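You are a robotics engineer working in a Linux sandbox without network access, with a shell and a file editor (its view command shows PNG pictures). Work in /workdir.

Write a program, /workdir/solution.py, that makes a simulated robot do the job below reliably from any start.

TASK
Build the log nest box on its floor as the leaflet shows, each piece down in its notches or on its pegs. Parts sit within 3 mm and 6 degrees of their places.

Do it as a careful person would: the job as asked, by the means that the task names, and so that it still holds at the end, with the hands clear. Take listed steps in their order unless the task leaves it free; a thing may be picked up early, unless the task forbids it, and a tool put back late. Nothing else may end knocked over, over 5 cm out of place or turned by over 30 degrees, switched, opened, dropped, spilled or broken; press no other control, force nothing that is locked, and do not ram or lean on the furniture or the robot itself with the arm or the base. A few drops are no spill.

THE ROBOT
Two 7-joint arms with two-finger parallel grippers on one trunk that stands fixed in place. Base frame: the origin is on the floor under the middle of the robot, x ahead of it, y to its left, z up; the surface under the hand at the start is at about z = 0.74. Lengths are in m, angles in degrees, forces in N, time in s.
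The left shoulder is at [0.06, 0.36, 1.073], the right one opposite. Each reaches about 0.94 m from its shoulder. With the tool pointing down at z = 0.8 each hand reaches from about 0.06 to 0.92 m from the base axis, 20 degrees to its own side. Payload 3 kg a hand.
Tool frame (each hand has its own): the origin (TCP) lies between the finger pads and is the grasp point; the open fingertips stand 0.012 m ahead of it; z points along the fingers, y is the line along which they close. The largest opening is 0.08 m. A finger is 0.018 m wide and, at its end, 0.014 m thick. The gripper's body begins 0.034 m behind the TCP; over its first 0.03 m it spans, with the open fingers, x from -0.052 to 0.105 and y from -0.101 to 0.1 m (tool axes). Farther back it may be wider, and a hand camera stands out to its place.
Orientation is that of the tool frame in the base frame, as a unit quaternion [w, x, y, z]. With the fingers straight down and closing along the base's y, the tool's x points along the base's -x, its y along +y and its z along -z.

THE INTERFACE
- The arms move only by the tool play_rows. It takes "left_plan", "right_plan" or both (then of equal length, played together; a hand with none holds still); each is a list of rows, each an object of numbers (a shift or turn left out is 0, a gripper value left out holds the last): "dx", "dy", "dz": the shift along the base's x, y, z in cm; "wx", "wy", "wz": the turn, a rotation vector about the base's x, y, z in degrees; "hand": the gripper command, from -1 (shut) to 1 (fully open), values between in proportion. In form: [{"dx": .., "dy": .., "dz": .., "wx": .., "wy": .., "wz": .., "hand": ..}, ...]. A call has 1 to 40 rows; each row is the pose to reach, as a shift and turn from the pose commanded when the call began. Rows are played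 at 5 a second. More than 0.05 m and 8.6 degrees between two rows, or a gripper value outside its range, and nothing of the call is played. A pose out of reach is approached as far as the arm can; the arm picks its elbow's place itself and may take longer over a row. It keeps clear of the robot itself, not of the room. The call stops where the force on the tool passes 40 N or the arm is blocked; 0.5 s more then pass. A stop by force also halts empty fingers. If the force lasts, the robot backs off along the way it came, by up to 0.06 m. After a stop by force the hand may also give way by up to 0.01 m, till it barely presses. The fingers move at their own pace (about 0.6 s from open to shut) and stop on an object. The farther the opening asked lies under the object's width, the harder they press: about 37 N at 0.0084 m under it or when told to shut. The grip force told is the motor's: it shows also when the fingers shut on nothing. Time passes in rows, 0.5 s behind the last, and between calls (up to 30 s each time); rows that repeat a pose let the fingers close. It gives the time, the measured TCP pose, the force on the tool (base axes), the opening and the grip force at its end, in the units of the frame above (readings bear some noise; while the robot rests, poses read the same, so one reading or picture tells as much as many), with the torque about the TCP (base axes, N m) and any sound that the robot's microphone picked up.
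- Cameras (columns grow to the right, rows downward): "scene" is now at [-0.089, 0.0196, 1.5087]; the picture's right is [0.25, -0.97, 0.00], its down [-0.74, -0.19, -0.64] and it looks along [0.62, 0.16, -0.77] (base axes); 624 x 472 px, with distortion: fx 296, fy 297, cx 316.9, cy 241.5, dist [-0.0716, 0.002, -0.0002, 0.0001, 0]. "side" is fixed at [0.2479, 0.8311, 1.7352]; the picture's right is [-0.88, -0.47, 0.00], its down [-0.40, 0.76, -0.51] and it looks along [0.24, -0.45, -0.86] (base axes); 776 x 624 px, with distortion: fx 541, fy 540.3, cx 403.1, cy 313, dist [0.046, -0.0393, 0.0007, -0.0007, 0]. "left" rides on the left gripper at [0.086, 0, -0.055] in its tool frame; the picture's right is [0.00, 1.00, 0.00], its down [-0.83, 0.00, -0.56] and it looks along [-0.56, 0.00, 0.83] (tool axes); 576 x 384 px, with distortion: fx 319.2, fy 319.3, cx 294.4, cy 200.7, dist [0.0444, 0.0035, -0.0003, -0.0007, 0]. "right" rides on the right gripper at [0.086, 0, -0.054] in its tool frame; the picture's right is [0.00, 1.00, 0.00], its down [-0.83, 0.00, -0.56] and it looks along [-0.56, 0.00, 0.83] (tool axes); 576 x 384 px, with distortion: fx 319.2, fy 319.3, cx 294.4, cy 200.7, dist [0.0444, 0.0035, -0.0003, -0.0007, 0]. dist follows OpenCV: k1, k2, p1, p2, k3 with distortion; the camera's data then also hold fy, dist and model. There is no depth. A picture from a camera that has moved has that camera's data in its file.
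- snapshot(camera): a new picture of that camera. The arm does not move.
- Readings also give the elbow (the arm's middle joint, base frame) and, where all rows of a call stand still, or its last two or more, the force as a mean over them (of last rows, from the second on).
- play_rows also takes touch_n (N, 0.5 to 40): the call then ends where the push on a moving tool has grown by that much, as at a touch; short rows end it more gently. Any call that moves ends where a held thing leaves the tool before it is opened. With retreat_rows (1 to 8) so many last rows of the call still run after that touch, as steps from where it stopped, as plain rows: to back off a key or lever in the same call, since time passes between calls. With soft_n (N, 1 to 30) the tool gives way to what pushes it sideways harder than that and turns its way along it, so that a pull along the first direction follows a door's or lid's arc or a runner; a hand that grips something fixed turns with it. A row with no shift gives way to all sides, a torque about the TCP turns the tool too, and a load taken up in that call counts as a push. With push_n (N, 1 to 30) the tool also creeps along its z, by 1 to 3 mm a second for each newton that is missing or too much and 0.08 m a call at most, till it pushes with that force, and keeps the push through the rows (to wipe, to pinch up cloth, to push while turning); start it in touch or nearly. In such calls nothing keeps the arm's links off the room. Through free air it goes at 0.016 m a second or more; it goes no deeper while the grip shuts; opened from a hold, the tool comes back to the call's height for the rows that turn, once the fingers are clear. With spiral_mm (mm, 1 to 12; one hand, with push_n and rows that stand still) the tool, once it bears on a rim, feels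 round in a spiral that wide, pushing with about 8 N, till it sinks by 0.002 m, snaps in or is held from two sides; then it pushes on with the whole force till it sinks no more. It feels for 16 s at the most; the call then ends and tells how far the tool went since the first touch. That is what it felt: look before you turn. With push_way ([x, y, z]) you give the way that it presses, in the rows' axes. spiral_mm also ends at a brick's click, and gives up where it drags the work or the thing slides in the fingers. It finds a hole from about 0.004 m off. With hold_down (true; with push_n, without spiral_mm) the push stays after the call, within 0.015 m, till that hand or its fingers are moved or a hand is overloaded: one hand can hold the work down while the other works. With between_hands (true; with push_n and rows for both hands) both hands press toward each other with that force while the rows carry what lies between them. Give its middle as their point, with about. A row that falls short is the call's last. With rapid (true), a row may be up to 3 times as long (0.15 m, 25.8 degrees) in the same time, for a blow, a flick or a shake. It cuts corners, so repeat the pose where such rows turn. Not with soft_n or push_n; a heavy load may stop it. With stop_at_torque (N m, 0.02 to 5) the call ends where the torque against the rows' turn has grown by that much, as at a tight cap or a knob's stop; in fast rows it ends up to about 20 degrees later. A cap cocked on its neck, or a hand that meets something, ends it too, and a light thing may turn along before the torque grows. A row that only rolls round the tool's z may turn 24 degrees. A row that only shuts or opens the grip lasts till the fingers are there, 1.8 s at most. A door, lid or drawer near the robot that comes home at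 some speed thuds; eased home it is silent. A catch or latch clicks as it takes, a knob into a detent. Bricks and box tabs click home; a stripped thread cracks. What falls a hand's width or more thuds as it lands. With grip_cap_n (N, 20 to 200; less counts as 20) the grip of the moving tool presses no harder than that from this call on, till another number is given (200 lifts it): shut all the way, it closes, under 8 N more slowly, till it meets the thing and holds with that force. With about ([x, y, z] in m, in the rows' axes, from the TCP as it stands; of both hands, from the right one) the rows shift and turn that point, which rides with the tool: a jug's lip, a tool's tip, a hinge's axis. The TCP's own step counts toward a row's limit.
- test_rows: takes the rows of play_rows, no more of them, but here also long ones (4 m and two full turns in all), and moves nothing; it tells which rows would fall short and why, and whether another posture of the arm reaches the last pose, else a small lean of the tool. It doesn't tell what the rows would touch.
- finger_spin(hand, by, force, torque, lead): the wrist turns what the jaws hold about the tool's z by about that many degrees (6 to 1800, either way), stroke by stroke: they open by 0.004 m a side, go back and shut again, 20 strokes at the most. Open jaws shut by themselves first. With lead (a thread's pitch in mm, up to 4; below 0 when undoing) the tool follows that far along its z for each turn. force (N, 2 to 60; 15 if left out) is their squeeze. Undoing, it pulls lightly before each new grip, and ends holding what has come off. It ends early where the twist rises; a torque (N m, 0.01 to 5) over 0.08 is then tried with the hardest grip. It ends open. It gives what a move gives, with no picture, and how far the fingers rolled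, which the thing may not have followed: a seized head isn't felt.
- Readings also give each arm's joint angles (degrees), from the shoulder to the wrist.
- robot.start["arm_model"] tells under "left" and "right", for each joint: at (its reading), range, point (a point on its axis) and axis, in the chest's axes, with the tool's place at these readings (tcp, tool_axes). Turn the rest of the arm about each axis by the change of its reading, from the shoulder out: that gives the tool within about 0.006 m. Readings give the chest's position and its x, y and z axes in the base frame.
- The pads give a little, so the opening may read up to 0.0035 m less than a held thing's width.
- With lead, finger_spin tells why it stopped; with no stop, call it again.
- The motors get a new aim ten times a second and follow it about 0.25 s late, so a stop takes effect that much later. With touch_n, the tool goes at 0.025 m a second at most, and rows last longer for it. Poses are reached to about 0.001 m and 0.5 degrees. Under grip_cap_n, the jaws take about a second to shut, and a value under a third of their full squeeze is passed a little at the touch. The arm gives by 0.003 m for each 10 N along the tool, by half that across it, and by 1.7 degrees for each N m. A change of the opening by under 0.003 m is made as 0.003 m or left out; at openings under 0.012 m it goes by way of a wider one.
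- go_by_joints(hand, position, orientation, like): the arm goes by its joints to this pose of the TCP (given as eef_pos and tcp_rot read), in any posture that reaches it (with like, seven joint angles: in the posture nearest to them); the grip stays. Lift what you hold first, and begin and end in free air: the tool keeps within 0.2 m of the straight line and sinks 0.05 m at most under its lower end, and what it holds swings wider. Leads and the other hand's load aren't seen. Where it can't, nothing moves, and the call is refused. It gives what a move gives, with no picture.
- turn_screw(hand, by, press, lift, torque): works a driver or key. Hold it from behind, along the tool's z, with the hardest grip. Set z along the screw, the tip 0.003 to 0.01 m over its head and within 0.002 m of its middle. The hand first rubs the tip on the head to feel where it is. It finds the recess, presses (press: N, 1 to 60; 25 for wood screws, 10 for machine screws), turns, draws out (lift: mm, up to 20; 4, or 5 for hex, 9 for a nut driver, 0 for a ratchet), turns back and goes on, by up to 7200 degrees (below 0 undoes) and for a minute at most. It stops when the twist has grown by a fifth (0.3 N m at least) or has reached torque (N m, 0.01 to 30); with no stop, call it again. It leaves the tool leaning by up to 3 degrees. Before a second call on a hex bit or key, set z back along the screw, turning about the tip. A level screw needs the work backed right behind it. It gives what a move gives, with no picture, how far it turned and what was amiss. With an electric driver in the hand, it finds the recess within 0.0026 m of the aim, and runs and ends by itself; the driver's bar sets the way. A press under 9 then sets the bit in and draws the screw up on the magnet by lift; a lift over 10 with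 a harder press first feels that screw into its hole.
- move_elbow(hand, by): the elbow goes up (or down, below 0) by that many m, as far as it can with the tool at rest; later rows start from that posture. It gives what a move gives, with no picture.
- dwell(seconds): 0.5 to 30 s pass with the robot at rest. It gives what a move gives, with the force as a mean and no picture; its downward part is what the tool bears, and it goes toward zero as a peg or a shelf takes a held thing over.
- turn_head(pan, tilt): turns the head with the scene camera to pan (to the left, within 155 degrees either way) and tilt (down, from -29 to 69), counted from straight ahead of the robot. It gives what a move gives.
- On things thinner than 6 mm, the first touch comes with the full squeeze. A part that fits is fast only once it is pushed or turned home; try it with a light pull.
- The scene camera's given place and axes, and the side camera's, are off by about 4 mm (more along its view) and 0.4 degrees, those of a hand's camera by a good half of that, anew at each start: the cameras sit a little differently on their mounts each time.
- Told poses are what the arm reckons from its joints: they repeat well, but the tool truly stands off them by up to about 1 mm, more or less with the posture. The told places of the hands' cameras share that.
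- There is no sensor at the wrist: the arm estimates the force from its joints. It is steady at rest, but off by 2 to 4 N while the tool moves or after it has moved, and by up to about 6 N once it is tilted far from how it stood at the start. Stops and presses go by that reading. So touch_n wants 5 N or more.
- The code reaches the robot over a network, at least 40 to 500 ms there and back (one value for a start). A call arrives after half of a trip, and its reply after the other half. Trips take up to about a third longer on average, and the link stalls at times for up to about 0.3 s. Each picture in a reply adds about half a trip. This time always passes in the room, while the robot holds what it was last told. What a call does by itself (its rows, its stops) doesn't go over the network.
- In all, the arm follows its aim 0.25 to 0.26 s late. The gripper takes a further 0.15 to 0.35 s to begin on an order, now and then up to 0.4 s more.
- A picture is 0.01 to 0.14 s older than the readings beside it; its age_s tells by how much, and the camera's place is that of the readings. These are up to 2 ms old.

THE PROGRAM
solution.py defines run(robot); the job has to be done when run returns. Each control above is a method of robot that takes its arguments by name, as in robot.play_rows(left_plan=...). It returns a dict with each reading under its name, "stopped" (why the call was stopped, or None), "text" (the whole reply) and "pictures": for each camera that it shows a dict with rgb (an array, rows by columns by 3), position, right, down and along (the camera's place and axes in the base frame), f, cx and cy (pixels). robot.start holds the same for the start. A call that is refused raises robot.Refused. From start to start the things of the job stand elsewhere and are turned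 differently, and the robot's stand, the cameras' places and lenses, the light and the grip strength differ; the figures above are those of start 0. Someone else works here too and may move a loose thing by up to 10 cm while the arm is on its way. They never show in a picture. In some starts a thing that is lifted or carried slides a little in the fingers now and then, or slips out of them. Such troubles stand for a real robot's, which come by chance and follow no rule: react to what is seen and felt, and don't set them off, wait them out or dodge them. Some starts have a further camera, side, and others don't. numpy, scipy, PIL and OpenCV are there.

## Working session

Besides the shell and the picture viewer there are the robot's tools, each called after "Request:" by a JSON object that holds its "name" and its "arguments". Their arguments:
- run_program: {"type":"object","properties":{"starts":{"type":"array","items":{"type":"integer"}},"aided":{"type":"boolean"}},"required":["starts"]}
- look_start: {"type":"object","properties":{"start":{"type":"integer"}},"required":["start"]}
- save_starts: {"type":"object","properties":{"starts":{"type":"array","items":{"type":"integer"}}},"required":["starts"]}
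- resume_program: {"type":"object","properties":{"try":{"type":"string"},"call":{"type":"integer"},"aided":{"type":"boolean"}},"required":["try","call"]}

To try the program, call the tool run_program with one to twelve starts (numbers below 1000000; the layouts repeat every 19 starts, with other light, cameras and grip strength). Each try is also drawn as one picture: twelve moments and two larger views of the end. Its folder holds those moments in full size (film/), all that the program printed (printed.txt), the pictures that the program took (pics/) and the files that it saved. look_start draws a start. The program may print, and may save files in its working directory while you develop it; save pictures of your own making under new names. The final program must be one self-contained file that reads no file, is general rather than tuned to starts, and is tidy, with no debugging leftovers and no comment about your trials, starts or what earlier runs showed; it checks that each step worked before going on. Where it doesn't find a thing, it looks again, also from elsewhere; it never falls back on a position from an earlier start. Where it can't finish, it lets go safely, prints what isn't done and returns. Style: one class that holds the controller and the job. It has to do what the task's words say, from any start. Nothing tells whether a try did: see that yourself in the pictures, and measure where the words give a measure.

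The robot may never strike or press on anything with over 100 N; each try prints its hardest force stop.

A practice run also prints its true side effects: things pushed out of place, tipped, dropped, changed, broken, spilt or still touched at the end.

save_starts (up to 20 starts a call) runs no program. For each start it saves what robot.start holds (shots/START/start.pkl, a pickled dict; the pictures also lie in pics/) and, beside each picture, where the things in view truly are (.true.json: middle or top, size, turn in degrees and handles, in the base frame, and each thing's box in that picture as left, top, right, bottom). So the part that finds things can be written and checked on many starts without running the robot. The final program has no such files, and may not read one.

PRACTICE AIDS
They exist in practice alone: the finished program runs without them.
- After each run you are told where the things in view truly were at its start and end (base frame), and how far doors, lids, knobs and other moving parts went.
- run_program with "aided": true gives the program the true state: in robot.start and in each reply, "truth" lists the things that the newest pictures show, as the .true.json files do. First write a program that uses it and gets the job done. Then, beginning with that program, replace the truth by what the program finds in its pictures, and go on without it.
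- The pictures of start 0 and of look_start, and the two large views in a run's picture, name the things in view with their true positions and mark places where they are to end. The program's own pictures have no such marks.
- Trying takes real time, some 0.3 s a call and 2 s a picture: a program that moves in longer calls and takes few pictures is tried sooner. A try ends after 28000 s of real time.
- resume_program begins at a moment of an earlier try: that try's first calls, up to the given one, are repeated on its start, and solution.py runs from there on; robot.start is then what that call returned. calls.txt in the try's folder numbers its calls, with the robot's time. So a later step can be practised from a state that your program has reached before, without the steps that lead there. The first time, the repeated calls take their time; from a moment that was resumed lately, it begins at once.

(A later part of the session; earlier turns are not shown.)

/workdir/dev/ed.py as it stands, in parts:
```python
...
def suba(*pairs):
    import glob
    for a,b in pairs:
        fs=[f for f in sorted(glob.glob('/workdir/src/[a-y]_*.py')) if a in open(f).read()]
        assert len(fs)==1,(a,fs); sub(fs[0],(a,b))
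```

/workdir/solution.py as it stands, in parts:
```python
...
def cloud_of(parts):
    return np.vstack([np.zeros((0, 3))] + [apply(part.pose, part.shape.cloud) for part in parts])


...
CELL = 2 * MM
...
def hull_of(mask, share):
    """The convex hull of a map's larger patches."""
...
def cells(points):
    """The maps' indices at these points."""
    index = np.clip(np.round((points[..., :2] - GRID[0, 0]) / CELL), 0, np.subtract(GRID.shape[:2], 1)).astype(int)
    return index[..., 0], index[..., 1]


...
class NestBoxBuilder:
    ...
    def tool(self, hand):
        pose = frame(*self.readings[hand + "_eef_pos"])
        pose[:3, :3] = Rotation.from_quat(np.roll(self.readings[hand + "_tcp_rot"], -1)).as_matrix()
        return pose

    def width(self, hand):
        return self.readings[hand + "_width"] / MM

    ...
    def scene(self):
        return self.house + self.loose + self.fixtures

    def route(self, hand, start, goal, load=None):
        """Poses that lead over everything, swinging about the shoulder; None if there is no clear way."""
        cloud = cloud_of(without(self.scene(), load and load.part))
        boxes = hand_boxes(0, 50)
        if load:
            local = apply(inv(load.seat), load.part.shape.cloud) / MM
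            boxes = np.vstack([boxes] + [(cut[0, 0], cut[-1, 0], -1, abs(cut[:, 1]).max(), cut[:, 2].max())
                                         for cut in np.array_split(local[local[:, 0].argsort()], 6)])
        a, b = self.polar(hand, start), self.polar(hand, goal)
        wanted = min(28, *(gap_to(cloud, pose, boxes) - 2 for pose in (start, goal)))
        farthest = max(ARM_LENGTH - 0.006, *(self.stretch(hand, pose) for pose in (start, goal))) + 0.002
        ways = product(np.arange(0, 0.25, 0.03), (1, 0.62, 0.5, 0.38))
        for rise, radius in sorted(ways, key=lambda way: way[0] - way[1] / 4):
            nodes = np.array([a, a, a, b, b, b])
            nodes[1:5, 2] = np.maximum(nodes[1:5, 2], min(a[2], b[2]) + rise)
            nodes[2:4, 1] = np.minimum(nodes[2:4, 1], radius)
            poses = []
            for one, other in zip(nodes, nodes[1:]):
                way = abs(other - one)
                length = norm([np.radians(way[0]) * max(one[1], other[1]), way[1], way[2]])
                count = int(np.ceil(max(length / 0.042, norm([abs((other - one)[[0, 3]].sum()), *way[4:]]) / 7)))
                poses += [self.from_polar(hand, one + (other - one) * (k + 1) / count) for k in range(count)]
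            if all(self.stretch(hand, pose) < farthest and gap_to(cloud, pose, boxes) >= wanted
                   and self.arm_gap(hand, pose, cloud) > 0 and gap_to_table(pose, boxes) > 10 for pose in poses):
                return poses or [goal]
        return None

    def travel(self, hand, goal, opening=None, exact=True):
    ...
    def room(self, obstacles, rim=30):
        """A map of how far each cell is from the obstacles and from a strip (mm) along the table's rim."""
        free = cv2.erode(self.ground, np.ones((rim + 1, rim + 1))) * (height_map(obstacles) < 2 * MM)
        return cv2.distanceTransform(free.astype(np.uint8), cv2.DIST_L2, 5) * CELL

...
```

```bash
cd /workdir && sed -n 1,330p src/e_job.py
```

```text
    def survey(self):
        """Finds the table, the leaflet, the house and the loose parts anew."""
        views = self.overview()
        self.ground = find_ground(views)
        self.fixtures = [find_leaflet(views, self.ground)]
        self.ground *= 1 - hull_of(height_map(self.fixtures) > 20 * MM, 0)
        guesses = [part for part in candidates(views, SECTIONS, 0.45) if self.ground[cells(part.pose[:3, 3])]]
        if not self.calibrated:
            likeliest = []
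            for part in guesses:
                if len(likeliest) < 14 and not clashes(part, likeliest):
                    likeliest.append(part)
            fit(views, [([part], ON_TABLE) for part in likeliest], self.fixtures, (6, 5, 4, 3, 2, 2), self.mounts)
        self.loose = []
        self.find_house(views)
        self.find_loose(views, [part for part in guesses if part.kind != "floor"])
        if not self.calibrated:
            self.calibrate(views)
        self.find_missing(views)
        self.check_top(views)
        self.find_rolls(views)
        self.find_ridge(views)

    def calibrate(self, views):
        """Finds how each camera truly sits on its hand."""
        for hand in HANDS[::-1]:
            middle = self.shoulders[hand][:2] * [1, 0.6] + [0.42, 0]
            spots = [part.pose[:2, 3] for part in self.house + self.loose]
            views += self.close_views(hand, min(spots, key=lambda spot: norm(spot - middle)))
        bodies = [([part], leeway(part)) for part in self.house + self.loose]
        fit(views, bodies, self.scene(), (8, 5, 3, 2, 2, 2), self.mounts)
        self.calibrated = True

    def house_at(self, pose, count):
        """The floor, lying flat at that place, with so many pieces on it."""
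        floor = resting("floor", *pose[:2, 3], heading(pose))
        return [make_part("floor", floor)] + [make_part(kind, floor @ place) for kind, place in STEPS[:count]]

    def pieces_to_come(self):
        return self.house_at(self.house[0].pose, len(STEPS))[len(self.house):]

    def find_house(self, views):
        """Finds the house, near its last place if it has one, with the next piece if that has come to sit."""
        poses = [floor.pose for floor in candidates(views, ["floor"], 0.15) if self.ground[cells(floor.pose[:3, 3])]
                 if not self.house or distance(floor, self.house[0]) < 0.15][:5]
        poses += [floor.pose @ frame(x, y) for floor, x, y in product(self.house[:1], *[(0, -0.012, 0.012)] * 2)]
        options = []
        for pose in poses:
            if self.house and pose[:3, 0] @ self.house[0].pose[:3, 0] < 0:
                pose = pose @ frame(yaw=180)
            house = self.house_at(pose, len(self.house[1:]))
            near = best_views(views, house[0])
            fit(near, [(house, ON_TABLE)], house + self.fixtures, (8, 6, 4, 3, 2))
            options.append((joint_agreement(near, house, house + self.fixtures), house))
        score, house = max(options, key=lambda option: option[0], default=(0, None))
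        if score < 0.5:
            raise RuntimeError("the floor was not found")
        self.house = house
        self.house += [piece for piece in self.pieces_to_come()[:1] if self.sits(views, piece)]

    def sits(self, views, piece):
        """Whether the pictures show a piece of the house in its place, rather than what lies under it."""
        seen, near, scene = changed(piece), best_views(views, piece), without(self.scene(), piece)
        fit(near, [([seen], IN_PLACE)], scene, (5, 4, 3, 2))
        return (astray(seen, piece.pose).max() < 4 * MM
                and agreement(near, seen, scene)[0] > bareness(near, piece, without(self.house, piece), scene) + 0.25)

    def check_top(self, views):
        """Strikes pieces off the top of the house that no longer sit, provided that they are found elsewhere."""
        house, loose, missing = self.house, list(self.loose), self.missing()
        for count in range(1, len(house))[-2:]:
            if not self.sits(views, house[count]):
                self.house = house[:count]
                self.find_missing(views)
                if self.missing() - missing:
                    self.house, self.loose = house, loose
                return

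    def missing(self):
        """How many parts of each sort are needed and not found yet."""
        return Counter(map(sort_of, self.pieces_to_come())) - Counter(map(sort_of, self.loose))

    def find_loose(self, views, guesses):
        """Finds the parts that stand on the table, and logs that lie on their sides."""
        bars = [*product(("long log", "short log"), lies("long log")[:2]), ("gable", UPRIGHT)]
        found = []
        for guess in guesses:
            if clashes(guess, self.scene() + found):
                continue
            options = [make_part(kind, resting(kind, *guess.pose[:2, 3], heading(guess.pose), lie))
                       for kind, lie in (bars if SECTIONS[guess.kind][0] == "wood" else [(guess.kind, UPRIGHT)])]
            best = likeliest_fit(views, options, leeway, self.scene() + found)
            if best.likeness > 0.72:
                found.append(best)
        for part in sorted(found, key=lambda part: -part.likeness):
            if self.missing()[part.kind]:
                self.loose.append(part)

    def find_missing(self, views):
        """Seeks the missing parts in any pose; failing that, looks closely where things went amiss and at the house."""
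        spots = [self.house[0].pose[:3, 3], *self.mishaps[-1:]]
        while self.missing():
            if any([self.find_fallen(views, kind) for kind in self.missing()]):
                continue
            if not spots:
                break
            spot = spots.pop()
            views += self.close_views(self.nearer_hand(spot), spot)

    def find_fallen(self, views, kind):
        """Seeks one more part of that kind, also leaning in the next piece's place, and tells whether it found one."""
        guesses = fallen_guesses(views, kind, self.scene(), self.ground)
        guesses += [make_part(kind, raised(piece.pose, lift) @ frame(roll=roll)) for piece in self.pieces_to_come()[:1]
                    for lift, roll in product((2, 8), range(-21, 22, 7)) if sort_of(piece) == kind]
        part = likeliest_fit(views, guesses, lambda part: ANYHOW, self.scene())
        if part.likeness < 0.62 or not self.ground[cells(part.pose[:3, 3])]:
            return False
        if not askew(part):
            part.pose = settled(part)
            fit(best_views(views, part), [([part], leeway(part))], self.scene(), (4, 3, 2))
        self.loose.append(part)
        return True

    def find_rolls(self, views):
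        """Tells the logs that have come to rest on an edge from those that lie on a face."""
        for log in [part for part in self.loose if part.kind in LOGS and part.likeness < 0.82]:
            options = [changed(log, pose=raised(log.pose, 1) @ frame(roll=roll)) for roll in (45, -45)]
            rolled = likeliest_fit(views, options, lambda part: ANYHOW, without(self.scene(), log))
            if rolled.likeness > log.likeness + 0.05:
                log.pose = rolled.pose

    def find_ridge(self, views):
        """Tells the ridge from the long logs by its peg. In doubt, it looks closely at the likeliest two."""
        if any(piece.kind == "ridge" for piece in self.house):
            return
        options = [Record(log=log, pose=pose) for log in self.loose if log.kind == "long log"
                   for pose in [log.pose, log.pose @ frame(roll=180)][: 1 if lie_of(log) is UPRIGHT else 2]]

        def score(option):
            return peg_likeness(views, option.pose, without(self.scene(), option.log))

        rivals = sorted(options, key=score)[-2:]
        if len(rivals) == 2 and score(rivals[1]) < score(rivals[0]) + 0.2:
            for spot in (rival.pose[:3, 3] for rival in rivals):
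                views += self.close_views(self.nearer_hand(spot), spot)
        best = max(options, key=score, default=None)
        if best and score(best) > (0.42 if self.missing()["long log"] else 0):
            best.log.kind, best.log.shape, best.log.pose = "ridge", SHAPES["ridge"], best.pose

    # ------------------------------------------------------------ planning

    def berth(self, hand, tool, width, cloud):
        """What it costs to have the hand there with that width between its fingers, and the opening that suits best."""
        best = (np.inf, None)
        strain = np.inf if tool[2, 2] > -0.45 else max(self.strain(hand, pose) for pose in (tool, backed(tool, 90)))
        if strain < np.inf and self.arm_gap(hand, tool, cloud) > 0:
            strain += 4 * min(sum(norm(tool[:3, 3] - spot) < 0.02 for spot in self.mishaps), 2)
            for play in (1.5, 2.5, 3.5, 5, 8):
                boxes = hand_boxes(width, width + 2 * play)
                gap = gap_to(cloud, tool, boxes)
                if gap < 1 or gap_to_table(tool, boxes) < 0.4:
                    break
                best = min(best, (strain + 6 / (gap + 0.5) + 4 / play, width + 2 * play))
        return best

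    def holds(self, part, obstacles, ways):
        """How those of the grips that can do so hold the part where it is."""
        cloud = cloud_of([other for other in without(obstacles, part) if distance(other, part) < 0.45])
        for grip, turn in product(ways, turns(part.kind)):
            cost, opening = self.berth(grip.hand, part.pose @ turn @ grip.pose, grip.width, cloud)
            if opening:
                yield make_hold(grip, part.pose @ turn, opening, cost)

    def effort(self, part, obstacles):
        """The cost of the best way to take a part up; HOPELESS at most."""
        holds = islice(self.holds(part, obstacles, grips(part.kind, True)), 12)
        return min([HOPELESS, *(hold.cost for hold in holds)])

    def make_plan(self, act, part, take, goal, cost=0.0, **more):
        """A plan to take a part by that hold and bring it to the goal; up is the way in which it comes off there."""
        plan = Record(act=act, part=part, start=take.pose, goal=goal, up=UP, cost=take.cost + cost,
                      hand=take.grip.hand, grip=take.grip.pose, seat=take.grip.pose,
                      width=take.grip.width, opening=take.opening, release=take.opening)
        return changed(plan, **more)

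    def carries(self, act, part, takes, goal, **more):
        """The plans that bring a part from one of these holds to the goal."""
        puts = self.holds(make_part(part.kind, goal), without(self.scene(), part), grips_of(takes))
        return [self.make_plan(act, part, take, put.pose, put.berth, release=put.opening, **more)
                for put in puts for take in takes if take.grip is put.grip]

    def first_workable(self, plans):
        """The cheapest of the plans whose whole way is clear and within the arm's reach."""
        for plan in cheapest(plans, 25):
            self.park(other_than(plan.hand))
            if self.wound_up(plan.hand) and not self.held:
                self.park(plan.hand)
            take, put = plan.start @ plan.grip, plan.goal @ plan.grip
            lifted = self.tool(plan.hand) if self.held else backed(take, 90)
            there = self.route(plan.hand, self.tool(plan.hand), lifted)
            across = self.route(plan.hand, lifted, raised(put, 70, plan.up), plan)
            if there and across:
                poses = there[::-5][::-1] + [take] + across[::5] + across[-1:] + [put]
                if not any("fall short" in key for key in self.robot.test_rows(**self.rows(plan.hand, poses))):
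                    return plan
        return None

    def room(self, obstacles, rim=30):
        """A map of how far each cell is from the obstacles and from a strip (mm) along the table's rim."""
        free = cv2.erode(self.ground, np.ones((rim + 1, rim + 1))) * (height_map(obstacles) < 2 * MM)
        return cv2.distanceTransform(free.astype(np.uint8), cv2.DIST_L2, 5) * CELL

    def free_spots(self, part, lie, obstacles):
        """Places and headings on the open table for a part, roomy and near ones first."""
        room, wanted = self.room(obstacles), 0.12 if part.kind == "gable" else 0.06
        places, spots = GRID[::12, ::12].reshape(-1, 2), []
        way = norm(places - part.pose[:2, 3], axis=1) + norm(places - self.house[0].pose[:2, 3], axis=1)
        for yaw in range(0, 180 if lie is UPRIGHT else 360, 30):
            footprint = apply(frame(yaw=yaw) @ lie, part.shape.cloud[::7])[:, :2]
            gap = room[cells(places[:, None] + footprint)].min(1)
            spots += [(way[i] - 15 * min(gap[i], wanted), *places[i], yaw) for i in np.flatnonzero(gap > 0.022)]
        return [spot[1:] for spot in sorted(spots)]

    def plans_aside(self, part, takes, act):
        """Plans that bring a part from these holds to where it can be taken at ease, even once the house has grown."""
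        kind, to_come = part.kind, self.pieces_to_come()
        obstacles = without(self.scene(), part) + to_come
        puts = cheapest(put for piece in [piece for piece in to_come if piece.kind == kind][:1]
                        for put in self.holds(piece, self.house, grips(kind)))
        usable = grips_of(put for put in puts if put.cost < puts[0].cost + 8) or grips(kind)
        lie = min(lies(kind), key=lambda lie: (lie @ takes[0].grip.pose)[2, 2])
        plans = []
        for spot in self.free_spots(part, lie, obstacles)[:1500]:
            later = make_part(kind, resting(kind, *spot, lie if kind == "chimney" else UPRIGHT))
            if options := self.carries(act, part, takes, resting(kind, *spot, lie)):
                if any(hold.berth < 2.5 for hold in self.holds(later, obstacles, usable[:20])):
                    plans.append(options)
            if len(plans) == 6:
                break
        return sum(plans, [])

    def plan_aside(self, part, rough=False):
        takes = cheapest(islice(self.holds(part, self.scene(), grips(part.kind, rough)), 30), 6)
        return takes and self.first_workable(self.plans_aside(part, takes, self.fetch))

    def plan_shove(self, part):
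        """A plan to slide a part with the shut fingertips to where it is easier to take, or has more room."""
        others = without(self.scene(), part)
        room, taken, cloud, plans = self.room(others), self.room(others, 0) < 3 * MM, cloud_of(others), []

        def merit(shift):
            there = changed(part, pose=frame(*shift) @ part.pose)
            farness = min(norm((there.pose[:3, 3] - shoulder)[:2]) for shoulder in self.shoulders.values())
            roominess = np.minimum(room[cells(cloud_of([there]))], 0.1).mean()
            return 200 * roominess - 600 * max(farness, 0.78) - self.effort(there, others)

        for path in (path @ level(part)[:3, :3].T for path in slides(part)):
            overlaps = taken[cells(cloud_of([part]) + path[:, None])].mean(1)
            if max(overlaps) > overlaps[0] + 0.01 or (gain := merit(path[-1]) - merit(path[0])) <= 0:
                continue
            for (tips, lean), hand in product(fingertips(part), HANDS):
                tool = level(part) @ tips
                cost = max(self.berth(hand, frame(*shift) @ tool, 0, cloud)[0] for shift in path[[0, 2, 6, -1]])
                if cost < np.inf:
                    grip = Record(hand=hand, pose=inv(part.pose) @ tool, width=0, cost=lean / 8 - gain)
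                    take = make_hold(grip, part.pose, 0, cost)
                    plans.append(self.make_plan(self.shove, part, take, frame(*path[-1]) @ part.pose, path=path))
        return self.first_workable(plans)

    def plan_righting(self, part):
        """A plan that takes a fallen part a step towards standing upright on the table."""
        if askew(part):
            return self.plan_aside(part) or self.plan_aside(part, True)
        plans = []
        ways = [grip for grip in grips(part.kind, True) if grip.pose[0, 2] > -0.01 and grip.pose[0, 3] < 6 * MM]
        for take in self.holds(part, self.scene(), ways):
            goal, hand = meeting(part, take.grip), take.grip.hand
            cost = self.strain(hand, goal @ take.grip.pose) + self.strain(other_than(hand), goal @ second_grip(part))
            plans.append(self.make_plan(self.hand_over, part, take, goal, cost, release=take.grip.width + 20))
        return self.first_workable(plans)

    def plan_access(self, parts):
        """A plan that moves one of the parts, or what hems it in, to a better place."""
        efforts = [self.effort(part, self.scene()) for part in parts]
        blockers = [other for part, effort in zip(parts, efforts) for other in without(self.loose, *parts)
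                    if distance(part, other) < 0.2 and effort > self.effort(part, without(self.scene(), other)) + 4]
        plans = chain((self.plan_aside(part) for part in blockers + parts),
                      (self.plan_aside(part, True) for part in parts + blockers),
                      (self.plan_shove(part) for part in parts if part.kind != "chimney" and not askew(part)))
        return next(filter(None, plans), None)

    def plan_building(self, parts, piece):
        """A plan that builds one of the parts in as that piece; those near the house go first."""
        plans = []
        for part in parts:
            takes = list(self.holds(part, self.scene(), grips(part.kind)))
            farness = 15 * min(distance(part, self.house[0]), 0.28)
            plans += [changed(plan, cost=plan.cost + farness) for plan in
                      self.carries(self.build_in, part, takes, piece.pose, up=piece.pose[:3, 2]) if plan.cost < 18]
        return self.first_workable(plans)

    def plan_next(self):
        """The next thing to do: right what has fallen, clear away what the house would hem in, or build."""
        fallen = [part for part in self.loose
                  if askew(part) or (lie_of(part) is not UPRIGHT and part.kind != "chimney")]
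        for part in sorted(fallen, key=lambda part: -cloud_of([part])[:, 2].mean()):
            if plan := self.plan_righting(part) or self.plan_access([part]):
                return plan

        piece = self.pieces_to_come()[0]
        standing, grown = without(self.loose, *fallen), self.house + [piece] + self.fixtures
        hemmed = [part for part in standing if distance(part, self.house[0]) < 0.3
                  and self.effort(part, grown) > min(self.effort(part, self.fixtures) + 3, HOPELESS / 2)]
        urgent = [part for part in hemmed if part.kind == piece.kind][:1]
        for part in without(hemmed, *urgent):
            if plan := self.plan_aside(part) or self.plan_access([part]):
                return plan
        for parts in (urgent, [part for part in standing if part.kind == piece.kind]):
            if plan := self.plan_building(parts, piece) or self.plan_access(parts):
                return plan
        raise RuntimeError(f"found no {piece.kind} that a hand can get at")

    # ------------------------------------------------------------ handling

    def lenience(self):
        """By how much the checks by eye ease after setbacks, since poor light may be to blame."""
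        return 0.04 * min(self.setbacks, 4)

    def confirm(self, hand, part):
        """Looks whether a loose part and its neighbours lie as they should, and corrects the part's pose."""
```

```bash
cd /workdir && sed -n 330,600p src/e_job.py
```

```text
        """Looks whether a loose part and its neighbours lie as they should, and corrects the part's pose."""
        views, others = [self.look(hand)], without(self.scene(), part)
        fit(views, [([part], leeway(part))], self.scene(), (12, 8, 5, 3, 2, 2))
        rolled = likeness(views, changed(part, pose=part.pose @ frame(roll=90)), others) if part.kind in LOGS else 0
        if likeness(views, part, others) < max(0.6 - self.lenience(), rolled - 0.04):
            raise RuntimeError(f"the {part.kind} does not lie as expected")
        if part.kind == "long log" and peg_likeness(views, part.pose, others) > 0.32 + self.lenience() / 2:
            raise RuntimeError("the long log shows the ridge's peg")
        for other in without(self.loose, part):
            share, amount = agreement([shrunk(views[0])], other, self.scene())
            if amount > 30 and share < 0.35 - 3 * self.lenience():
                raise RuntimeError(f"a {other.kind} is no longer where it was")

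    def reach(self, hand, tool, opening):
        """Goes along the fingers to the pose, ready to stop at a touch."""
        self.reaching = Record(hand=hand, opening=opening)
        self.play(hand, [backed(tool, way) for way in range(85, -1, -5)], touch_n=8)
        if apart(self.tool(hand), tool)[0] > 3.5 * MM:
            raise RuntimeError(f"the {hand} hand met something")

    def approach(self, plan):
        """Brings the fingers to the plan's part, after a close look at it."""
        plan.part.pose = plan.start
        self.travel(plan.hand, backed(plan.start @ plan.grip, 90), plan.opening)
        self.confirm(plan.hand, plan.part)
        self.reach(plan.hand, plan.part.pose @ plan.grip, plan.opening)

    def squeeze(self, hand, width):
        """Shuts the fingers, with a halt just short of the part so that they meet it gently."""
        self.set_fingers(hand, width + 3)
        shut = self.set_fingers(hand, 0) or self.set_fingers(hand, 0)
        if not shut or abs(self.width(hand) - width) > 1 + width / 10:
            raise RuntimeError(f"the {hand} fingers did not close on their part")

    def drift_inwards(self, plan):
        """Level shifts that lead a part away from the table's rim while it is lifted, as far as there is room."""
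        tool, cloud, rim = self.tool(plan.hand), cloud_of(self.scene()), self.room([], 0)
        boxes = np.vstack([hand_boxes(0, plan.width), load_boxes(plan)])
        path = np.outer(BACKING * MM, -tool[:3, 2])
        lifted, wanted = cloud_of([plan.part]).mean(0) + path[-1], min(6, gap_to(cloud, tool, boxes) - 1)
        shifts = [frame(yaw=yaw)[:3, 0] * length for length in (0, 0.02, 0.04, 0.06) for yaw in range(0, 360, 30)]
        shifts.sort(key=lambda shift: 0.3 * norm(shift) - min(rim[cells(lifted + shift)], 0.1))
        for shift, heights in product(takewhile(norm, shifts), ((9, 52), (18, 74), (32, 90))):
            drift = np.outer(ramp(BACKING, *heights), shift)
            steps = np.linspace((path + drift)[:-1], (path + drift)[1:], 4).reshape(-1, 3)
            if all(gap_to(cloud, frame(*step) @ tool, boxes) > wanted for step in steps):
                return drift
        return 0

    def pick(self, plan):
        """Takes the plan's part up. One that lies askew may be wedged, so it is drawn straight up."""
        self.approach(plan)
        self.squeeze(plan.hand, plan.width)
        self.loose, self.held = without(self.loose, plan.part), plan
        if askew(plan.part):
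            self.withdraw(plan.hand, UP)
        else:
            self.withdraw(plan.hand, drift=self.drift_inwards(plan))

    def sight(self):
        """Measures how the held part sits in the fingers, and gives the picture."""
        plan = self.held
        view, tool = self.look(plan.hand), self.tool(plan.hand)
        plan.part.pose = tool @ inv(plan.grip)
        fit_held(shrunk(view), plan.part, tool)
        plan.seat = inv(plan.part.pose) @ tool
        return view

    def sight_house(self):
        """Measures, in one picture, both the held part and where the house stands, unless a roof hides that."""
        views, part = [self.sight()], self.held.part
        if agreement([shrunk(views[0])], part, [])[0] < (0.3 if part.kind == "chimney" else 0.44) - self.lenience():
            raise RuntimeError(f"the {part.kind} does not sit in the fingers as it should")
        if part.kind == "roof":
            return
        self.house = self.house_at(self.house[0].pose, len(self.house) - 1)
        scene = self.scene() + [part]
        fit(views, [(self.house, HOUSE)], scene, (8, 5, 3, 2, 2))
        if joint_agreement(views, self.house, scene) < 0.35 - self.lenience() / 2:
            raise RuntimeError("the house is no longer as it was")

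    def shortfall(self, goal):
        """By how many mm the held part stays above the goal."""
        return (self.tool(self.held.hand) - goal @ self.held.seat)[:3, 3] @ self.held.up / MM

    def lower(self, goal, start):
        """Brings the held part down onto the goal by touch, from that height."""
        plan = self.held
        heights = [*range(start, 20, -5), 20, 19, 17, *range(15, 0, -2), -0.3]
        self.reaching = Record(hand=plan.hand, opening=plan.release)
        self.play(plan.hand, [raised(goal, height, plan.up) @ plan.seat for height in heights], touch_n=8)

    def seat_on(self, goal, start):
        """Lowers a piece into its place, and tells whether it went down.

        A log or a gable that sticks in its notches is wiggled home. A chimney that stops on its peg is pressed;
        failing that, it feels round for the hole.
        """
        hand, kind = self.held.hand, self.held.part.kind
        self.lower(goal, start)
        for least, most, yaws, press in PRESSES.get(kind, ()):
            if least <= self.shortfall(goal) < most:
                tool = self.tool(hand)
                poses = [tool @ twist(np.r_[0, 0, 0, tool[2, :3] * np.radians(yaw)]) for yaw in yaws]
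                self.play(hand, poses, push_way=[0, 0, -1], **press)
        return self.shortfall(goal) < (7 if kind == "chimney" else 3)

    def release(self):
        """Lets go and draws the hand back."""
        plan, self.held = self.held, None
        self.set_fingers(plan.hand, plan.release)
        self.withdraw(plan.hand)

    def set_down(self, plan):
        self.travel(plan.hand, raised(plan.goal, 70) @ plan.seat)
        self.sight()
        self.move(plan.hand, raised(plan.goal, 70) @ plan.seat)
        self.lower(plan.goal, 65)
        if self.shortfall(plan.goal) > 8 + 4 * self.setbacks:
            self.ground *= height_map([changed(plan.part, pose=plan.goal)]) == 0
            raise RuntimeError(f"something lies where the {plan.part.kind} was to be set down")
        self.release()
        plan.part.pose = plan.goal
        self.loose.append(plan.part)
        self.confirm(plan.hand, plan.part)

    def fetch(self, plan):
        self.pick(plan)
        self.set_down(plan)

    def put_away(self):
        """Sets the held part down on the open table. An arm that finds no way there takes its waiting posture."""
        held = self.held
        held.part.pose = self.tool(held.hand) @ inv(held.grip)
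        grip = Record(hand=held.hand, pose=held.grip, width=held.width, cost=0)
        plan = self.first_workable(self.plans_aside(held.part, [make_hold(grip, held.part.pose, 0, 0)], self.set_down))
        if not plan:
            self.park(held.hand)
            raise RuntimeError(f"found no way to set the {held.part.kind} down")
        self.held = plan
        self.set_down(plan)

    def shove(self, plan):
        """Presses lightly on the part's top and drags it."""
        self.approach(plan)
        tool = raised(plan.part.pose @ plan.grip, -2)
        self.play(plan.hand, [tool, tool] + [frame(*shift) @ tool for shift in plan.path])
        self.withdraw(plan.hand)
        plan.part.pose = plan.goal
        self.confirm(plan.hand, plan.part)

    def hand_over(self, plan):
        """One hand lifts a part that lies on its side; the other takes it over by its flanks and stands it up."""
        other, grip = other_than(plan.hand), second_grip(plan.part)
        self.pick(plan)
        self.travel(plan.hand, plan.goal @ plan.grip)
        self.sight()
        self.travel(other, backed(plan.part.pose @ grip, 90), 46)
        self.reach(other, plan.part.pose @ grip, 46)
        self.squeeze(other, 22)
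        self.release()
        self.held = changed(plan, hand=other, grip=grip, seat=grip, width=22, release=38)
        self.put_away()

    def build_in(self, plan):
        hand, part = plan.hand, plan.part
        place = inv(self.house[0].pose) @ plan.goal
        # a roof goes onto its pegs a little uphill from where it comes to rest
        target = self.aim @ raised(place, 2.1 * place[2, 1], place[:3, 1])
        self.pick(plan)
        self.travel(hand, raised(self.house[0].pose @ target, 70, plan.up) @ plan.seat)
        self.sight_house()
        for height, along, across in ATTEMPTS:
            self.move(hand, raised(self.house[0].pose @ target, height, plan.up) @ plan.seat)
            self.sight_house()
            if self.seat_on(self.house[0].pose @ target @ frame(along * MM, across * MM), height - 2):
                break
        else:
            raise RuntimeError(f"the {part.kind} does not go down")
        self.release()
        views = [self.look(hand)]
        part.pose = self.house[0].pose @ place
        fit(views, [(self.house, HOUSE), ([part], IN_PLACE)], self.scene() + [part], (10, 7, 5, 3, 2, 2))
        off, angle = apart(part.pose, self.house[0].pose @ place)
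        if off > 6 * MM or angle > 6 or likeness(views, part, self.scene()) < 0.5:
            raise RuntimeError(f"the {part.kind} does not sit in its place")
        self.house = self.house_at(self.house[0].pose, len(self.house))
        if len(self.house[1:]) in range(6, 17, 2):
            self.plumb()

    def plumb(self):
        """The notches' play adds up: measures how far the top has strayed, and aims the next pieces against it."""
        floor, count, strays = self.house[0].pose, len(self.house[1:]), []
        for view in self.close_views(self.nearer_hand(floor[:3, 3]), floor[:3, 3], back=0.08):
            house = self.house_at(floor, count)
            scene = house + self.loose + self.fixtures
            fit([view], [(house, HOUSE)], scene, (8, 5, 3, 2))
            fit([view], [(house[:3], PLAY), (house[-4:], PLAY)], scene, (3, 2, 2))
            strays.append(untwist(inv(house[0].pose) @ house[-1].pose @ inv(STEPS[count - 1][1])))
        if strays:
            self.strays.append(np.mean(strays, axis=0))
            self.aim = twist(np.clip(-0.7 * self.strays[-1] - 0.45 * sum(self.strays), -1.2 * PLAY, 1.2 * PLAY))

    def clear_hands(self):
        """Draws back a hand that is down among the parts, and puts what is still held on the table."""
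        if self.reaching and self.held and self.held.hand == self.reaching.hand:
            self.withdraw(self.held.hand, self.held.up)
        elif self.reaching:
            self.set_fingers(self.reaching.hand, self.reaching.opening)
            self.withdraw(self.reaching.hand)
        if self.held:
            self.put_away()

    def let_go(self):
        """As a last resort, lowers what is still held straight down till it touches, and leaves it there."""
        if held := self.held:
            held.up, held.part.pose = UP, self.tool(held.hand) @ inv(held.seat)
            height = int((cloud_of([held.part])[:, 2].min() - TABLE) / MM)
            self.lower(raised(held.part.pose, -height), height)
            self.release()

    # ------------------------------------------------------------ the job

    def carry_out(self, plan):
        """Where a plan fails, its places are noted, so that the next one goes another way."""
        try:
            plan.act(plan)
        except self.troubles:
            self.mishaps += [(plan.start @ plan.grip)[:3, 3], self.tool(plan.hand)[:3, 3]]
            raise

    def build_next(self):
        """Gets one more piece to sit, and tells whether that succeeded. After a setback it takes stock anew."""
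        count, sure = len(self.house), bool(self.house)
        self.mishaps, self.setbacks = [], 0
        for _ in range(MOST_MOVES):
            try:
                if sure:
                    self.carry_out(self.plan_next())
                else:
                    self.clear_hands()
                    self.survey()
                if len(self.house) > count:
                    return True
                sure = True
            except self.troubles as trouble:
                print(f"Piece {max(count, 1)}: {trouble}.")
                self.setbacks, sure = self.setbacks + 1, False
                if self.setbacks > MOST_SETBACKS:
                    break
        return False

    def build(self):
        while len(self.house) <= len(STEPS) and self.build_next():
            pass

    def finish(self):
        """Frees and parks both hands, and tells what is not done."""
        for act in (self.clear_hands, self.let_go, *(partial(self.park, hand) for hand in HANDS)):
            try:
                act()
            except self.troubles as trouble:
                print(f"While clearing the hands: {trouble}.")
        left = [kind for kind, _ in STEPS[len(self.house[1:]):]]
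        print(f"Not built in: {', '.join(left)}." if left else "The nest box is built.")


def run(robot):
    builder = NestBoxBuilder(robot)
    builder.build()
    builder.finish()
```

```bash
cd /workdir && cat dev/t59.py && cat src/c_arm.py && grep -n "def hull_of" -A14 src/b_vision.py && grep -n "def find_ground" -A32 src/b_vision.py && grep -n "def ramp" -A5 src/*.py && diff <(cat src_056/[a-y]_*.py) <(cat src/[a-y]_*.py)
```

```text
# logged plans replayed offline: the inward drift, and how near the rim the carrying route comes
from t4 import *
import re
def put(job,h,T): job.readings[h+'_eef_pos']=T[:3,3]; job.readings[h+'_tcp_rot']=np.roll(Rotation.from_matrix(T[:3,:3]).as_quat(),1)
for d in sys.argv[1:]:
    S=pickle.load(open(d+'/fits.pkl','rb'))[1]; job=restored(d,S[0][0]); rim=job.room([],0); out=[]; real=job.plan_next
    hull=cv2.distanceTransform(np.pad(hull_of(job.ground>0,0),1).astype(np.uint8),cv2.DIST_L2,5)[1:-1,1:-1]*2
    def pn():
        plan=real(); h=plan.hand; loose=job.loose; plan.part.pose=plan.start; job.loose=without(loose,plan.part); T=plan.start@plan.grip; put(job,h,T)
        t=time.time(); dr=job.drift_inwards(plan); t=time.time()-t; sh=np.zeros(3)+(dr[-1] if np.ndim(dr) else 0)
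        mid=(plan.part.shape.low+plan.part.shape.high)/2; at=lambda T:hull[cells(apply(T@inv(plan.grip),mid))]
        L=frame(*sh)@backed(T,90); G=raised(plan.goal@plan.grip,70,plan.up); R=job.route(h,L,G,plan)
        lo=min(map(at,R)) if R else -1
        if norm(sh) or lo<90: out.append('%s %d>%d%s r%d'%(plan.part.kind[:2],at(T),at(L),'@%d'%BACKING[np.flatnonzero(norm(dr,axis=1))[0]] if norm(sh) else '',lo)+(' %.1fs'%t if t>.5 else ''))
        job.loose=loose; job.park(h); return plan
    job.plan_next=pn; r=simulate(job); print(d[-3:],len(r),'; '.join(out),[x for x in r if 'FAIL' in x] or '',flush=True)


# ---------------------------------------------------------------- the hand and its ways to hold a part

DOWN = np.diag([-1.0, 1.0, -1.0, 1.0])
WRIST_BACK, WRIST_ASIDE, ARM_LENGTH = 0.207, 0.088, 0.714
# kind: width, height of the grasp point, and its shifts towards the hand's camera to build and to fetch with (mm)
GRASPS = {
    "long log": (22, 4.5, (18, 30, 4, 40, -15), (-35, 85, -85)),
    "short log": (22, 4.5, (3, 14, 24, -12, -24), (67, -67)),
    "ridge": (22, 4.5, (18, 30, 40, -18), (-35, 85, -85)),
    "gable": (22, 51, (0,), ()),
    "roof": (14, 19.5, (0, 15, -15, 28), ()),
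    "chimney": (20, 19, (0,), ()),
}
# kind: width, place along the part's upright (mm) and turn (degrees) of the grips for one that lies on its side
SIDE_GRASPS = {"gable": [(56, 28, 0)], "chimney": [(20, 16, 0), (43, 21.5, 90)]}


@cache
def turns(kind):
    """The turns about its own upright that leave a part looking the same."""
    return [frame(yaw=yaw) for yaw in range(0, 360, 30 if kind == "chimney" else 180)]


def hand_boxes(shut, opening):
    """The hand as columns along the tool's z (mm): from x, to x, from |y|, to |y|, and how far ahead each reaches."""
    inner, outer = shut / 2, opening / 2
    fingers = [(-9, 9, inner, outer + 14, 12), (-10, 10, inner, outer + 20, -7), (-11, 11, inner, outer + 27, -14)]
    body = [(-35, 35, -1, 104, -31), (-55, -30, -1, 21, -42), (30, 116, -1, 21, -41), (-98, 98, -1, 98, -102)]
    return np.array(fingers + body)


def load_boxes(load):
    """A held part as columns of the same kind."""
    local = apply(inv(load.seat), load.part.shape.cloud) / MM
    cuts = np.array_split(local[local[:, 0].argsort()], 6)
    return np.array([(cut[0, 0], cut[-1, 0], -1, abs(cut[:, 1]).max(), cut[:, 2].max()) for cut in cuts])


def gap_to(cloud, tool, boxes):
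    """The least distance (mm, 40 at most) between the hand's columns and the cloud."""
    local = apply(inv(tool), cloud) / MM
    local = local[(abs(local[:, :2]) < 160).all(1) & (local[:, 2] < boxes[:, 4].max() + 40)]
    x, y, z = local[:, :1], abs(local[:, 1:2]), local[:, 2:]
    x0, x1, y0, y1, ahead = boxes.T
    return np.maximum.reduce([x0 - x, x - x1, np.where(y0 < 0, -99, y0 - y), y - y1, z - ahead]).min(initial=40)


def gap_to_table(tool, boxes):
    corners = np.array([(x, y, b[4]) for b in boxes for x in b[:2] for y in (b[3], -b[3])]) * MM
    return (apply(tool, corners)[:, 2].min() - TABLE) / MM


def grips_from_above(width, height, shifts, ends=(), rolls=()):
    """Grips with the hand upright, pitched or rolled. A rough one serves to fetch a part, not to build with."""
    for (rank, shift), pitch, roll in product(enumerate(shifts + ends), (0, 12, -12, 22, -22, 32, 42), (0, *rolls)):
        lean = frame(-shift * MM, 0, 0 if roll else height * MM, roll=roll) @ frame(pitch=pitch)
        tilt = np.radians(abs(pitch))
        back = 9 * np.tan(tilt) - 12 * (1 / np.cos(tilt) - 1)
        if roll:
            back += height + roll ** 2 / 100 + abs(roll) / 7
        rough = bool(roll or shift in ends)
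        cost = 0.4 * rank + abs(pitch) / 8 + abs(roll) / 2 + 8 * rough
        yield Record(pose=lean @ frame(z=back * MM) @ DOWN, width=width, cost=cost, rough=rough)


@cache
def grips(kind, rough=False):
    """Ways to hold a part, upright or fallen, the plainest first. Each has the tool's pose in the part's frame."""
    found = list(grips_from_above(*GRASPS[kind], (7, -7, 12, -12, 16, -16, 20, -20) if kind in LOGS else ()))
    for lie in lies(kind)[1:]:
        if kind in LOGS:
            found += [changed(grip, pose=inv(lie) @ grip.pose, rough=True) for grip in found if grip.pose[2, 2] < -0.5]
        for width, height, yaw in SIDE_GRASPS.get(kind, ()):
            found += [changed(grip, pose=frame(z=height * MM) @ inv(lie) @ frame(yaw=yaw) @ grip.pose, rough=True)
                      for grip in grips_from_above(width, 4.5, (0,))]
    for pitch in (45, -45, 60, -60) if kind == "chimney" else ():
        pose = frame(z=14 * MM, pitch=pitch) @ frame(z=7.5 * MM) @ DOWN
        found.append(Record(pose=pose, width=20, cost=5, rough=False))
    clear = [grip for grip in cheapest(found) if rough or not grip.rough
             if gap_to(SHAPES[kind].cloud, grip.pose, hand_boxes(grip.width + 12, grip.width + 12)) > 0.8]
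    return [changed(grip, hand=hand) for grip in clear for hand in HANDS]


def make_hold(grip, pose, opening, berth):
    """A grip on a part at that pose, with the fingers' opening and the cost of the hand's berth there."""
    return Record(grip=grip, pose=pose, opening=opening, berth=berth, cost=grip.cost + berth)


def grips_of(holds):
    return list({id(hold.grip): hold.grip for hold in holds}.values())


def fingertips(part):
    """Tool poses, in the part's level frame, that set the shut fingertips on a broad face, each with its lean."""
    points = apply(lie_of(part), part.shape.cloud)
    middle, top, end = points[:, 1].mean(), points[abs(points[:, 0]) > 5 * MM, 2].max(), points[:, 0].max() - 12 * MM
    spots = [(x, middle, top) for x in ((20 * MM, -20 * MM, end, -end) if part.kind in LOGS else (0,))]
    if part.kind == "roof":
        spots = [(0, side * 32 * MM, 6 * MM) for side in (1, -1)]
    for spot, yaw, pitch in product(spots, range(0, 360, 90), (0, 28, -28, 42, -42)):
        tips = frame(*spot, yaw, pitch) @ frame(-9 * np.sign(pitch) * MM, 0, 12 * MM) @ DOWN
        if gap_to(points, raised(tips, 2), hand_boxes(0, 0)) > 0:
            yield tips, abs(pitch)


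def slides(part):
    """Paths, in its level frame, along which fingertips on its top can drag a part without tipping it over."""
    flat = part.kind == "roof" or (part.kind == "gable" and lie_of(part) is not UPRIGHT)
    paths = [np.linspace(0, axis * length, 13) for axis in np.eye(3)[: 1 + flat] for length in (12, 30, 60)]
    if part.kind in LOGS:
        # dragged straight sideways a log would roll, so it goes in a zigzag
        paths.append(np.linspace(0, [0, 20, 0], 33) + np.outer(np.resize([0, 5, 10, 5, 0, -5, -10, -5], 33), [1, 0, 0]))
    return [sign * path * MM for path in paths for sign in (1, -1)]


def second_grip(part):
    """How the second hand takes a log or a gable over from the hand that found it on its side."""
    return frame(55 * MM, 0, part.shape.low[2] + 17.5 * MM, pitch=45) @ DOWN


def meeting(part, grip):
    """Where a part is handed over: before the chest, with each hand leaning in from its own side."""
    first, second = grip.pose[:3, 2], second_grip(part)[:3, 2]
    left, up = (second - first) * (1 if grip.hand == "left" else -1), -first - second
    pose = np.eye(4)
    pose[:3, :3] = [axis / norm(axis) for axis in (np.cross(left, up), left, up)]
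    return frame(0.46, 0, TABLE + 0.32, pitch=-25) @ pose


def backed(tool, distance):
    return tool @ frame(z=-distance * MM)
317:def hull_of(mask, share):
318-    """The convex hull of a map's larger patches."""
319-    rims = cv2.findContours(mask.astype(np.uint8), cv2.RETR_EXTERNAL, cv2.CHAIN_APPROX_SIMPLE)[0]
320-    if not rims:
321-        raise RuntimeError("the table or the leaflet was not seen")
322-    least = share * max(map(cv2.contourArea, rims))
323-    points = np.vstack([rim for rim in rims if cv2.contourArea(rim) >= least])
324-    return cv2.fillConvexPoly(np.zeros(mask.shape, np.float32), cv2.convexHull(points), 1)
325-
326-
327-def find_ground(views):
328-    """A map of the table's top."""
329-    return hull_of(cv2.morphologyEx(plan_of(views, "bare", 0), cv2.MORPH_OPEN, np.ones((25, 25))) > 0.6, 0.15)
330-
331-
327:def find_ground(views):
328-    """A map of the table's top."""
329-    return hull_of(cv2.morphologyEx(plan_of(views, "bare", 0), cv2.MORPH_OPEN, np.ones((25, 25))) > 0.6, 0.15)
330-
331-
332-def find_leaflet(views, ground):
333-    """The leaflet on its stand, from the two near corners of its bright patch."""
334-    paper = GRID[hull_of(plan_of(views, "paper", 2) * ground > 0.5, 0.2) > 0]
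335-    right, left = (paper[(paper @ [1, side * 0.6]).argmin()] for side in (1, -1))
336-    x, y = left - right
337-    return make_part("leaflet", resting("leaflet", *(left + right) / 2, np.degrees(np.arctan2(-x, y))))
338-
339-
340-def cells(points):
341-    """The maps' indices at these points."""
342-    index = np.clip(np.round((points[..., :2] - GRID[0, 0]) / CELL), 0, np.subtract(GRID.shape[:2], 1)).astype(int)
343-    return index[..., 0], index[..., 1]
344-
345-
346-def height_map(parts):
347-    """How high the parts stand over each cell of the table."""
348-    heights, cloud = np.zeros(GRID.shape[:2]), cloud_of(parts)
349-    np.maximum.at(heights, cells(cloud), cloud[:, 2] - TABLE)
350-    return cv2.morphologyEx(heights, cv2.MORPH_CLOSE, np.ones((5, 5)))
351-
352-
353-# ---------------------------------------------------------------- finding a part that fell, however it lies
354-
355-def edge_field(view, scene):
356-    """Each pixel's edge as a vector at twice its angle; edges that the scene accounts for count less."""
357-    light = cv2.GaussianBlur(view.light, (0, 0), 0.7)
358-    down, right = np.gradient(light, axis=(0, 1))
359-    field = np.dstack([(right ** 2 - down ** 2).sum(2), (2 * right * down).sum(2)])
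src/b_vision.py:247:def ramp(values, zero, one):
src/b_vision.py-248-    return np.clip((values - zero) / (one - zero), 0, 1)
src/b_vision.py-249-
src/b_vision.py-250-
src/b_vision.py-251-def colours(view):
src/b_vision.py-252-    """How much each pixel looks like wood, roof, chimney, paper and bare table, judged against the table's colour."""
8c8
< from itertools import chain, islice, product
---
> from itertools import chain, islice, product, takewhile
731a732,738
> def load_boxes(load):
>     """A held part as columns of the same kind."""
>     local = apply(inv(load.seat), load.part.shape.cloud) / MM
>     cuts = np.array_split(local[local[:, 0].argsort()], 6)
>     return np.array([(cut[0, 0], cut[-1, 0], -1, abs(cut[:, 1]).max(), cut[:, 2].max()) for cut in cuts])
> 
> 
831a839
> BACKING = np.array([3, 9, 18, 32, 52, 74, 90])
958c966
<     def withdraw(self, hand, way=None):
---
>     def withdraw(self, hand, way=None, drift=0):
961c969,970
<         self.play(hand, [raised(tool, far, -tool[:3, 2] if way is None else way) for far in (3, 9, 18, 32, 52, 74, 90)])
---
>         path = np.outer(BACKING * MM, -tool[:3, 2] if way is None else way) + drift
>         self.play(hand, [frame(*shift) @ tool for shift in path])
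973,977c982
<         boxes = hand_boxes(0, 50)
<         if load:
<             local = apply(inv(load.seat), load.part.shape.cloud) / MM
<             boxes = np.vstack([boxes] + [(cut[0, 0], cut[-1, 0], -1, abs(cut[:, 1]).max(), cut[:, 2].max())
<                                          for cut in np.array_split(local[local[:, 0].argsort()], 6)])
---
>         boxes = np.vstack([hand_boxes(0, 50), *(load_boxes(load) if load else ())])
1422a1428,1442
>     def drift_inwards(self, plan):
>         """Level shifts that lead a part away from the table's rim while it is lifted, as far as there is room."""
>         tool, cloud, rim = self.tool(plan.hand), cloud_of(self.scene()), self.room([], 0)
>         boxes = np.vstack([hand_boxes(0, plan.width), load_boxes(plan)])
>         path = np.outer(BACKING * MM, -tool[:3, 2])
>         lifted, wanted = cloud_of([plan.part]).mean(0) + path[-1], min(6, gap_to(cloud, tool, boxes) - 1)
>         shifts = [frame(yaw=yaw)[:3, 0] * length for length in (0, 0.02, 0.04, 0.06) for yaw in range(0, 360, 30)]
>         shifts.sort(key=lambda shift: 0.3 * norm(shift) - min(rim[cells(lifted + shift)], 0.1))
>         for shift, heights in product(takewhile(norm, shifts), ((9, 52), (18, 74), (32, 90))):
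>             drift = np.outer(ramp(BACKING, *heights), shift)
>             steps = np.linspace((path + drift)[:-1], (path + drift)[1:], 4).reshape(-1, 3)
>             if all(gap_to(cloud, frame(*step) @ tool, boxes) > wanted for step in steps):
>                 return drift
>         return 0
> 
1428c1448,1451
<         self.withdraw(plan.hand, UP if askew(plan.part) else None)
---
>         if askew(plan.part):
>             self.withdraw(plan.hand, UP)
>         else:
>             self.withdraw(plan.hand, drift=self.drift_inwards(plan))
```

```bash
cd /workdir && cat dev/ed.py && cat runs/062_start179/printed.txt && ls runs/062_start179 && tail -60 runs/062_start179/calls.txt | head -5
```

```text
def sub(p,*pairs):
    s=open(p).read()
    for a,b in pairs:
        assert s.count(a)==1,(p,a,s.count(a)); s=s.replace(a,b)
    open(p,'w').write(s)
def between(p,a,b):
    s=open(p).read(); i=s.index(a); return s[i:s.index(b,i+1)]
def suba(*pairs):
    import glob
    for a,b in pairs:
        fs=[f for f in sorted(glob.glob('/workdir/src/[a-y]_*.py')) if a in open(f).read()]
        assert len(fs)==1,(a,fs); sub(fs[0],(a,b))
Piece 6: the long log left the fingers.
Piece 13: the long log left the fingers.
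Piece 14: found no long log that a hand can get at.
Piece 14: the long log does not lie as expected.
Piece 14: found no long log that a hand can get at.
Piece 14: found no long log that a hand can get at.
Piece 14: found no long log that a hand can get at.
Piece 14: found no long log that a hand can get at.
Piece 14: found no long log that a hand can get at.
Piece 14: found no long log that a hand can get at.
Not built in: long log, gable, gable, ridge, roof, roof, chimney.
calls.txt
film
film.png
pics
printed.txt
solution.py
617 1707.6 s snapshot
618 1710.1 s play_rows
619 1710.3 s snapshot
620 1712.8 s play_rows
621 1713.0 s snapshot
```

```bash
cd /workdir && cat > /tmp/e1.py <<'EOF'
import sys; sys.path.insert(0,'dev')
from ed import *
suba(
('''    def route(self, hand, start, goal, load=None):
        """Poses that lead over everything, swinging about the shoulder; None if there is no clear way."""
''','''    def clear_ways(self, hand, start, goal, load):
        """Lists of poses that lead over everything, swinging about the shoulder; low and direct ones first."""
'''),
('''                return poses or [goal]
        return None
''','''                yield poses or [goal]

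    def inland(self, points):
        """How far the points are inside the table's rim, counted up to a hand's width."""
        depth = cv2.distanceTransform(hull_of(self.ground, 0).astype(np.uint8), cv2.DIST_L2, 5) * CELL
        return np.minimum(depth[cells(points)], 0.1)

    def route(self, hand, start, goal, load=None):
        """A clear way, or None. A load is kept from the table's rim as well as can be."""
        ways = self.clear_ways(hand, start, goal, load)
        if not load:
            return next(ways, None)
        return max(islice(ways, 8), default=None,
                   key=lambda poses: self.inland(np.array([start, *poses])[:, :3, 3]).min() // 0.02)
'''),
('''        tool, cloud, rim = self.tool(plan.hand), cloud_of(self.scene()), self.room([], 0)
''','''        tool, cloud = self.tool(plan.hand), cloud_of(self.scene())
'''),
('''        shifts.sort(key=lambda shift: 0.3 * norm(shift) - min(rim[cells(lifted + shift)], 0.1))
''','''        shifts.sort(key=lambda shift: 0.3 * norm(shift) - self.inland(lifted + shift))
'''),
)
EOF
python /tmp/e1.py && cat src/?_*.py > solution.py && sed -n 1,12p dev/t4.py && ls -d runs/054_* runs/055_* && cd dev && time python t59.py ../runs/054_* ; cd .. ; cp final_056.py solution.py
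```

```text
# offline: identification on saved overviews, then the planner with a fake robot
from kit import *
class Fake:
    Refused=KeyError
    def __init__(s,st): s.start=pickle.load(open(f'shots/{st}/start.pkl','rb'))
    def test_rows(s,**k): return {}
def fakepark(job):
    def park(h):
        T=job.lookout(h,*LOOKOUTS[0]); job.readings[h+'_eef_pos']=T[:3,3]; job.readings[h+'_tcp_rot']=np.roll(Rotation.from_matrix(T[:3,:3]).as_quat(),1)
    job.park=park; park('left'); park('right')
def surveyed(s):
    f=f'/tmp/sw{s}.pkl'; job=NestBoxBuilder(Fake(s))
runs/054_start141
runs/054_start142
runs/054_start143
runs/054_start144
runs/054_start145
runs/054_start146
runs/054_start147
runs/054_start148
runs/054_start149
runs/054_start150
runs/054_start151
runs/054_start152
runs/055_start147
runs/055_start148
runs/055_start153
runs/055_start154
runs/055_start155
runs/055_start156
runs/055_start157
runs/055_start158
runs/055_start159
runs/055_start160
runs/055_start161
runs/055_start162Traceback (most recent call last):
  File "/workdir/dev/t59.py", line 6, in <module>
    S=pickle.load(open(d+'/fits.pkl','rb'))[1]; job=restored(d,S[0][0]); rim=job.room([],0); out=[]; real=job.plan_next
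                                                    ~~~~~~~~^^^^^^^^^^^
  File "/workdir/dev/t4.py", line 51, in restored
    job=NestBoxBuilder(Fake(layout)); job.mounts=st['mounts']
                       ~~~~^^^^^^^^
  File "/workdir/dev/t4.py", line 5, in __init__
    def __init__(s,st): s.start=pickle.load(open(f'shots/{st}/start.pkl','rb'))
                                            ~~~~^^^^^^^^^^^^^^^^^^^^^^^^^^^^^^
FileNotFoundError: [Errno 2] No such file or directory: 'shots/0/start.pkl'

real	0m0.551s
user	0m0.674s
sys	0m0.074s
```

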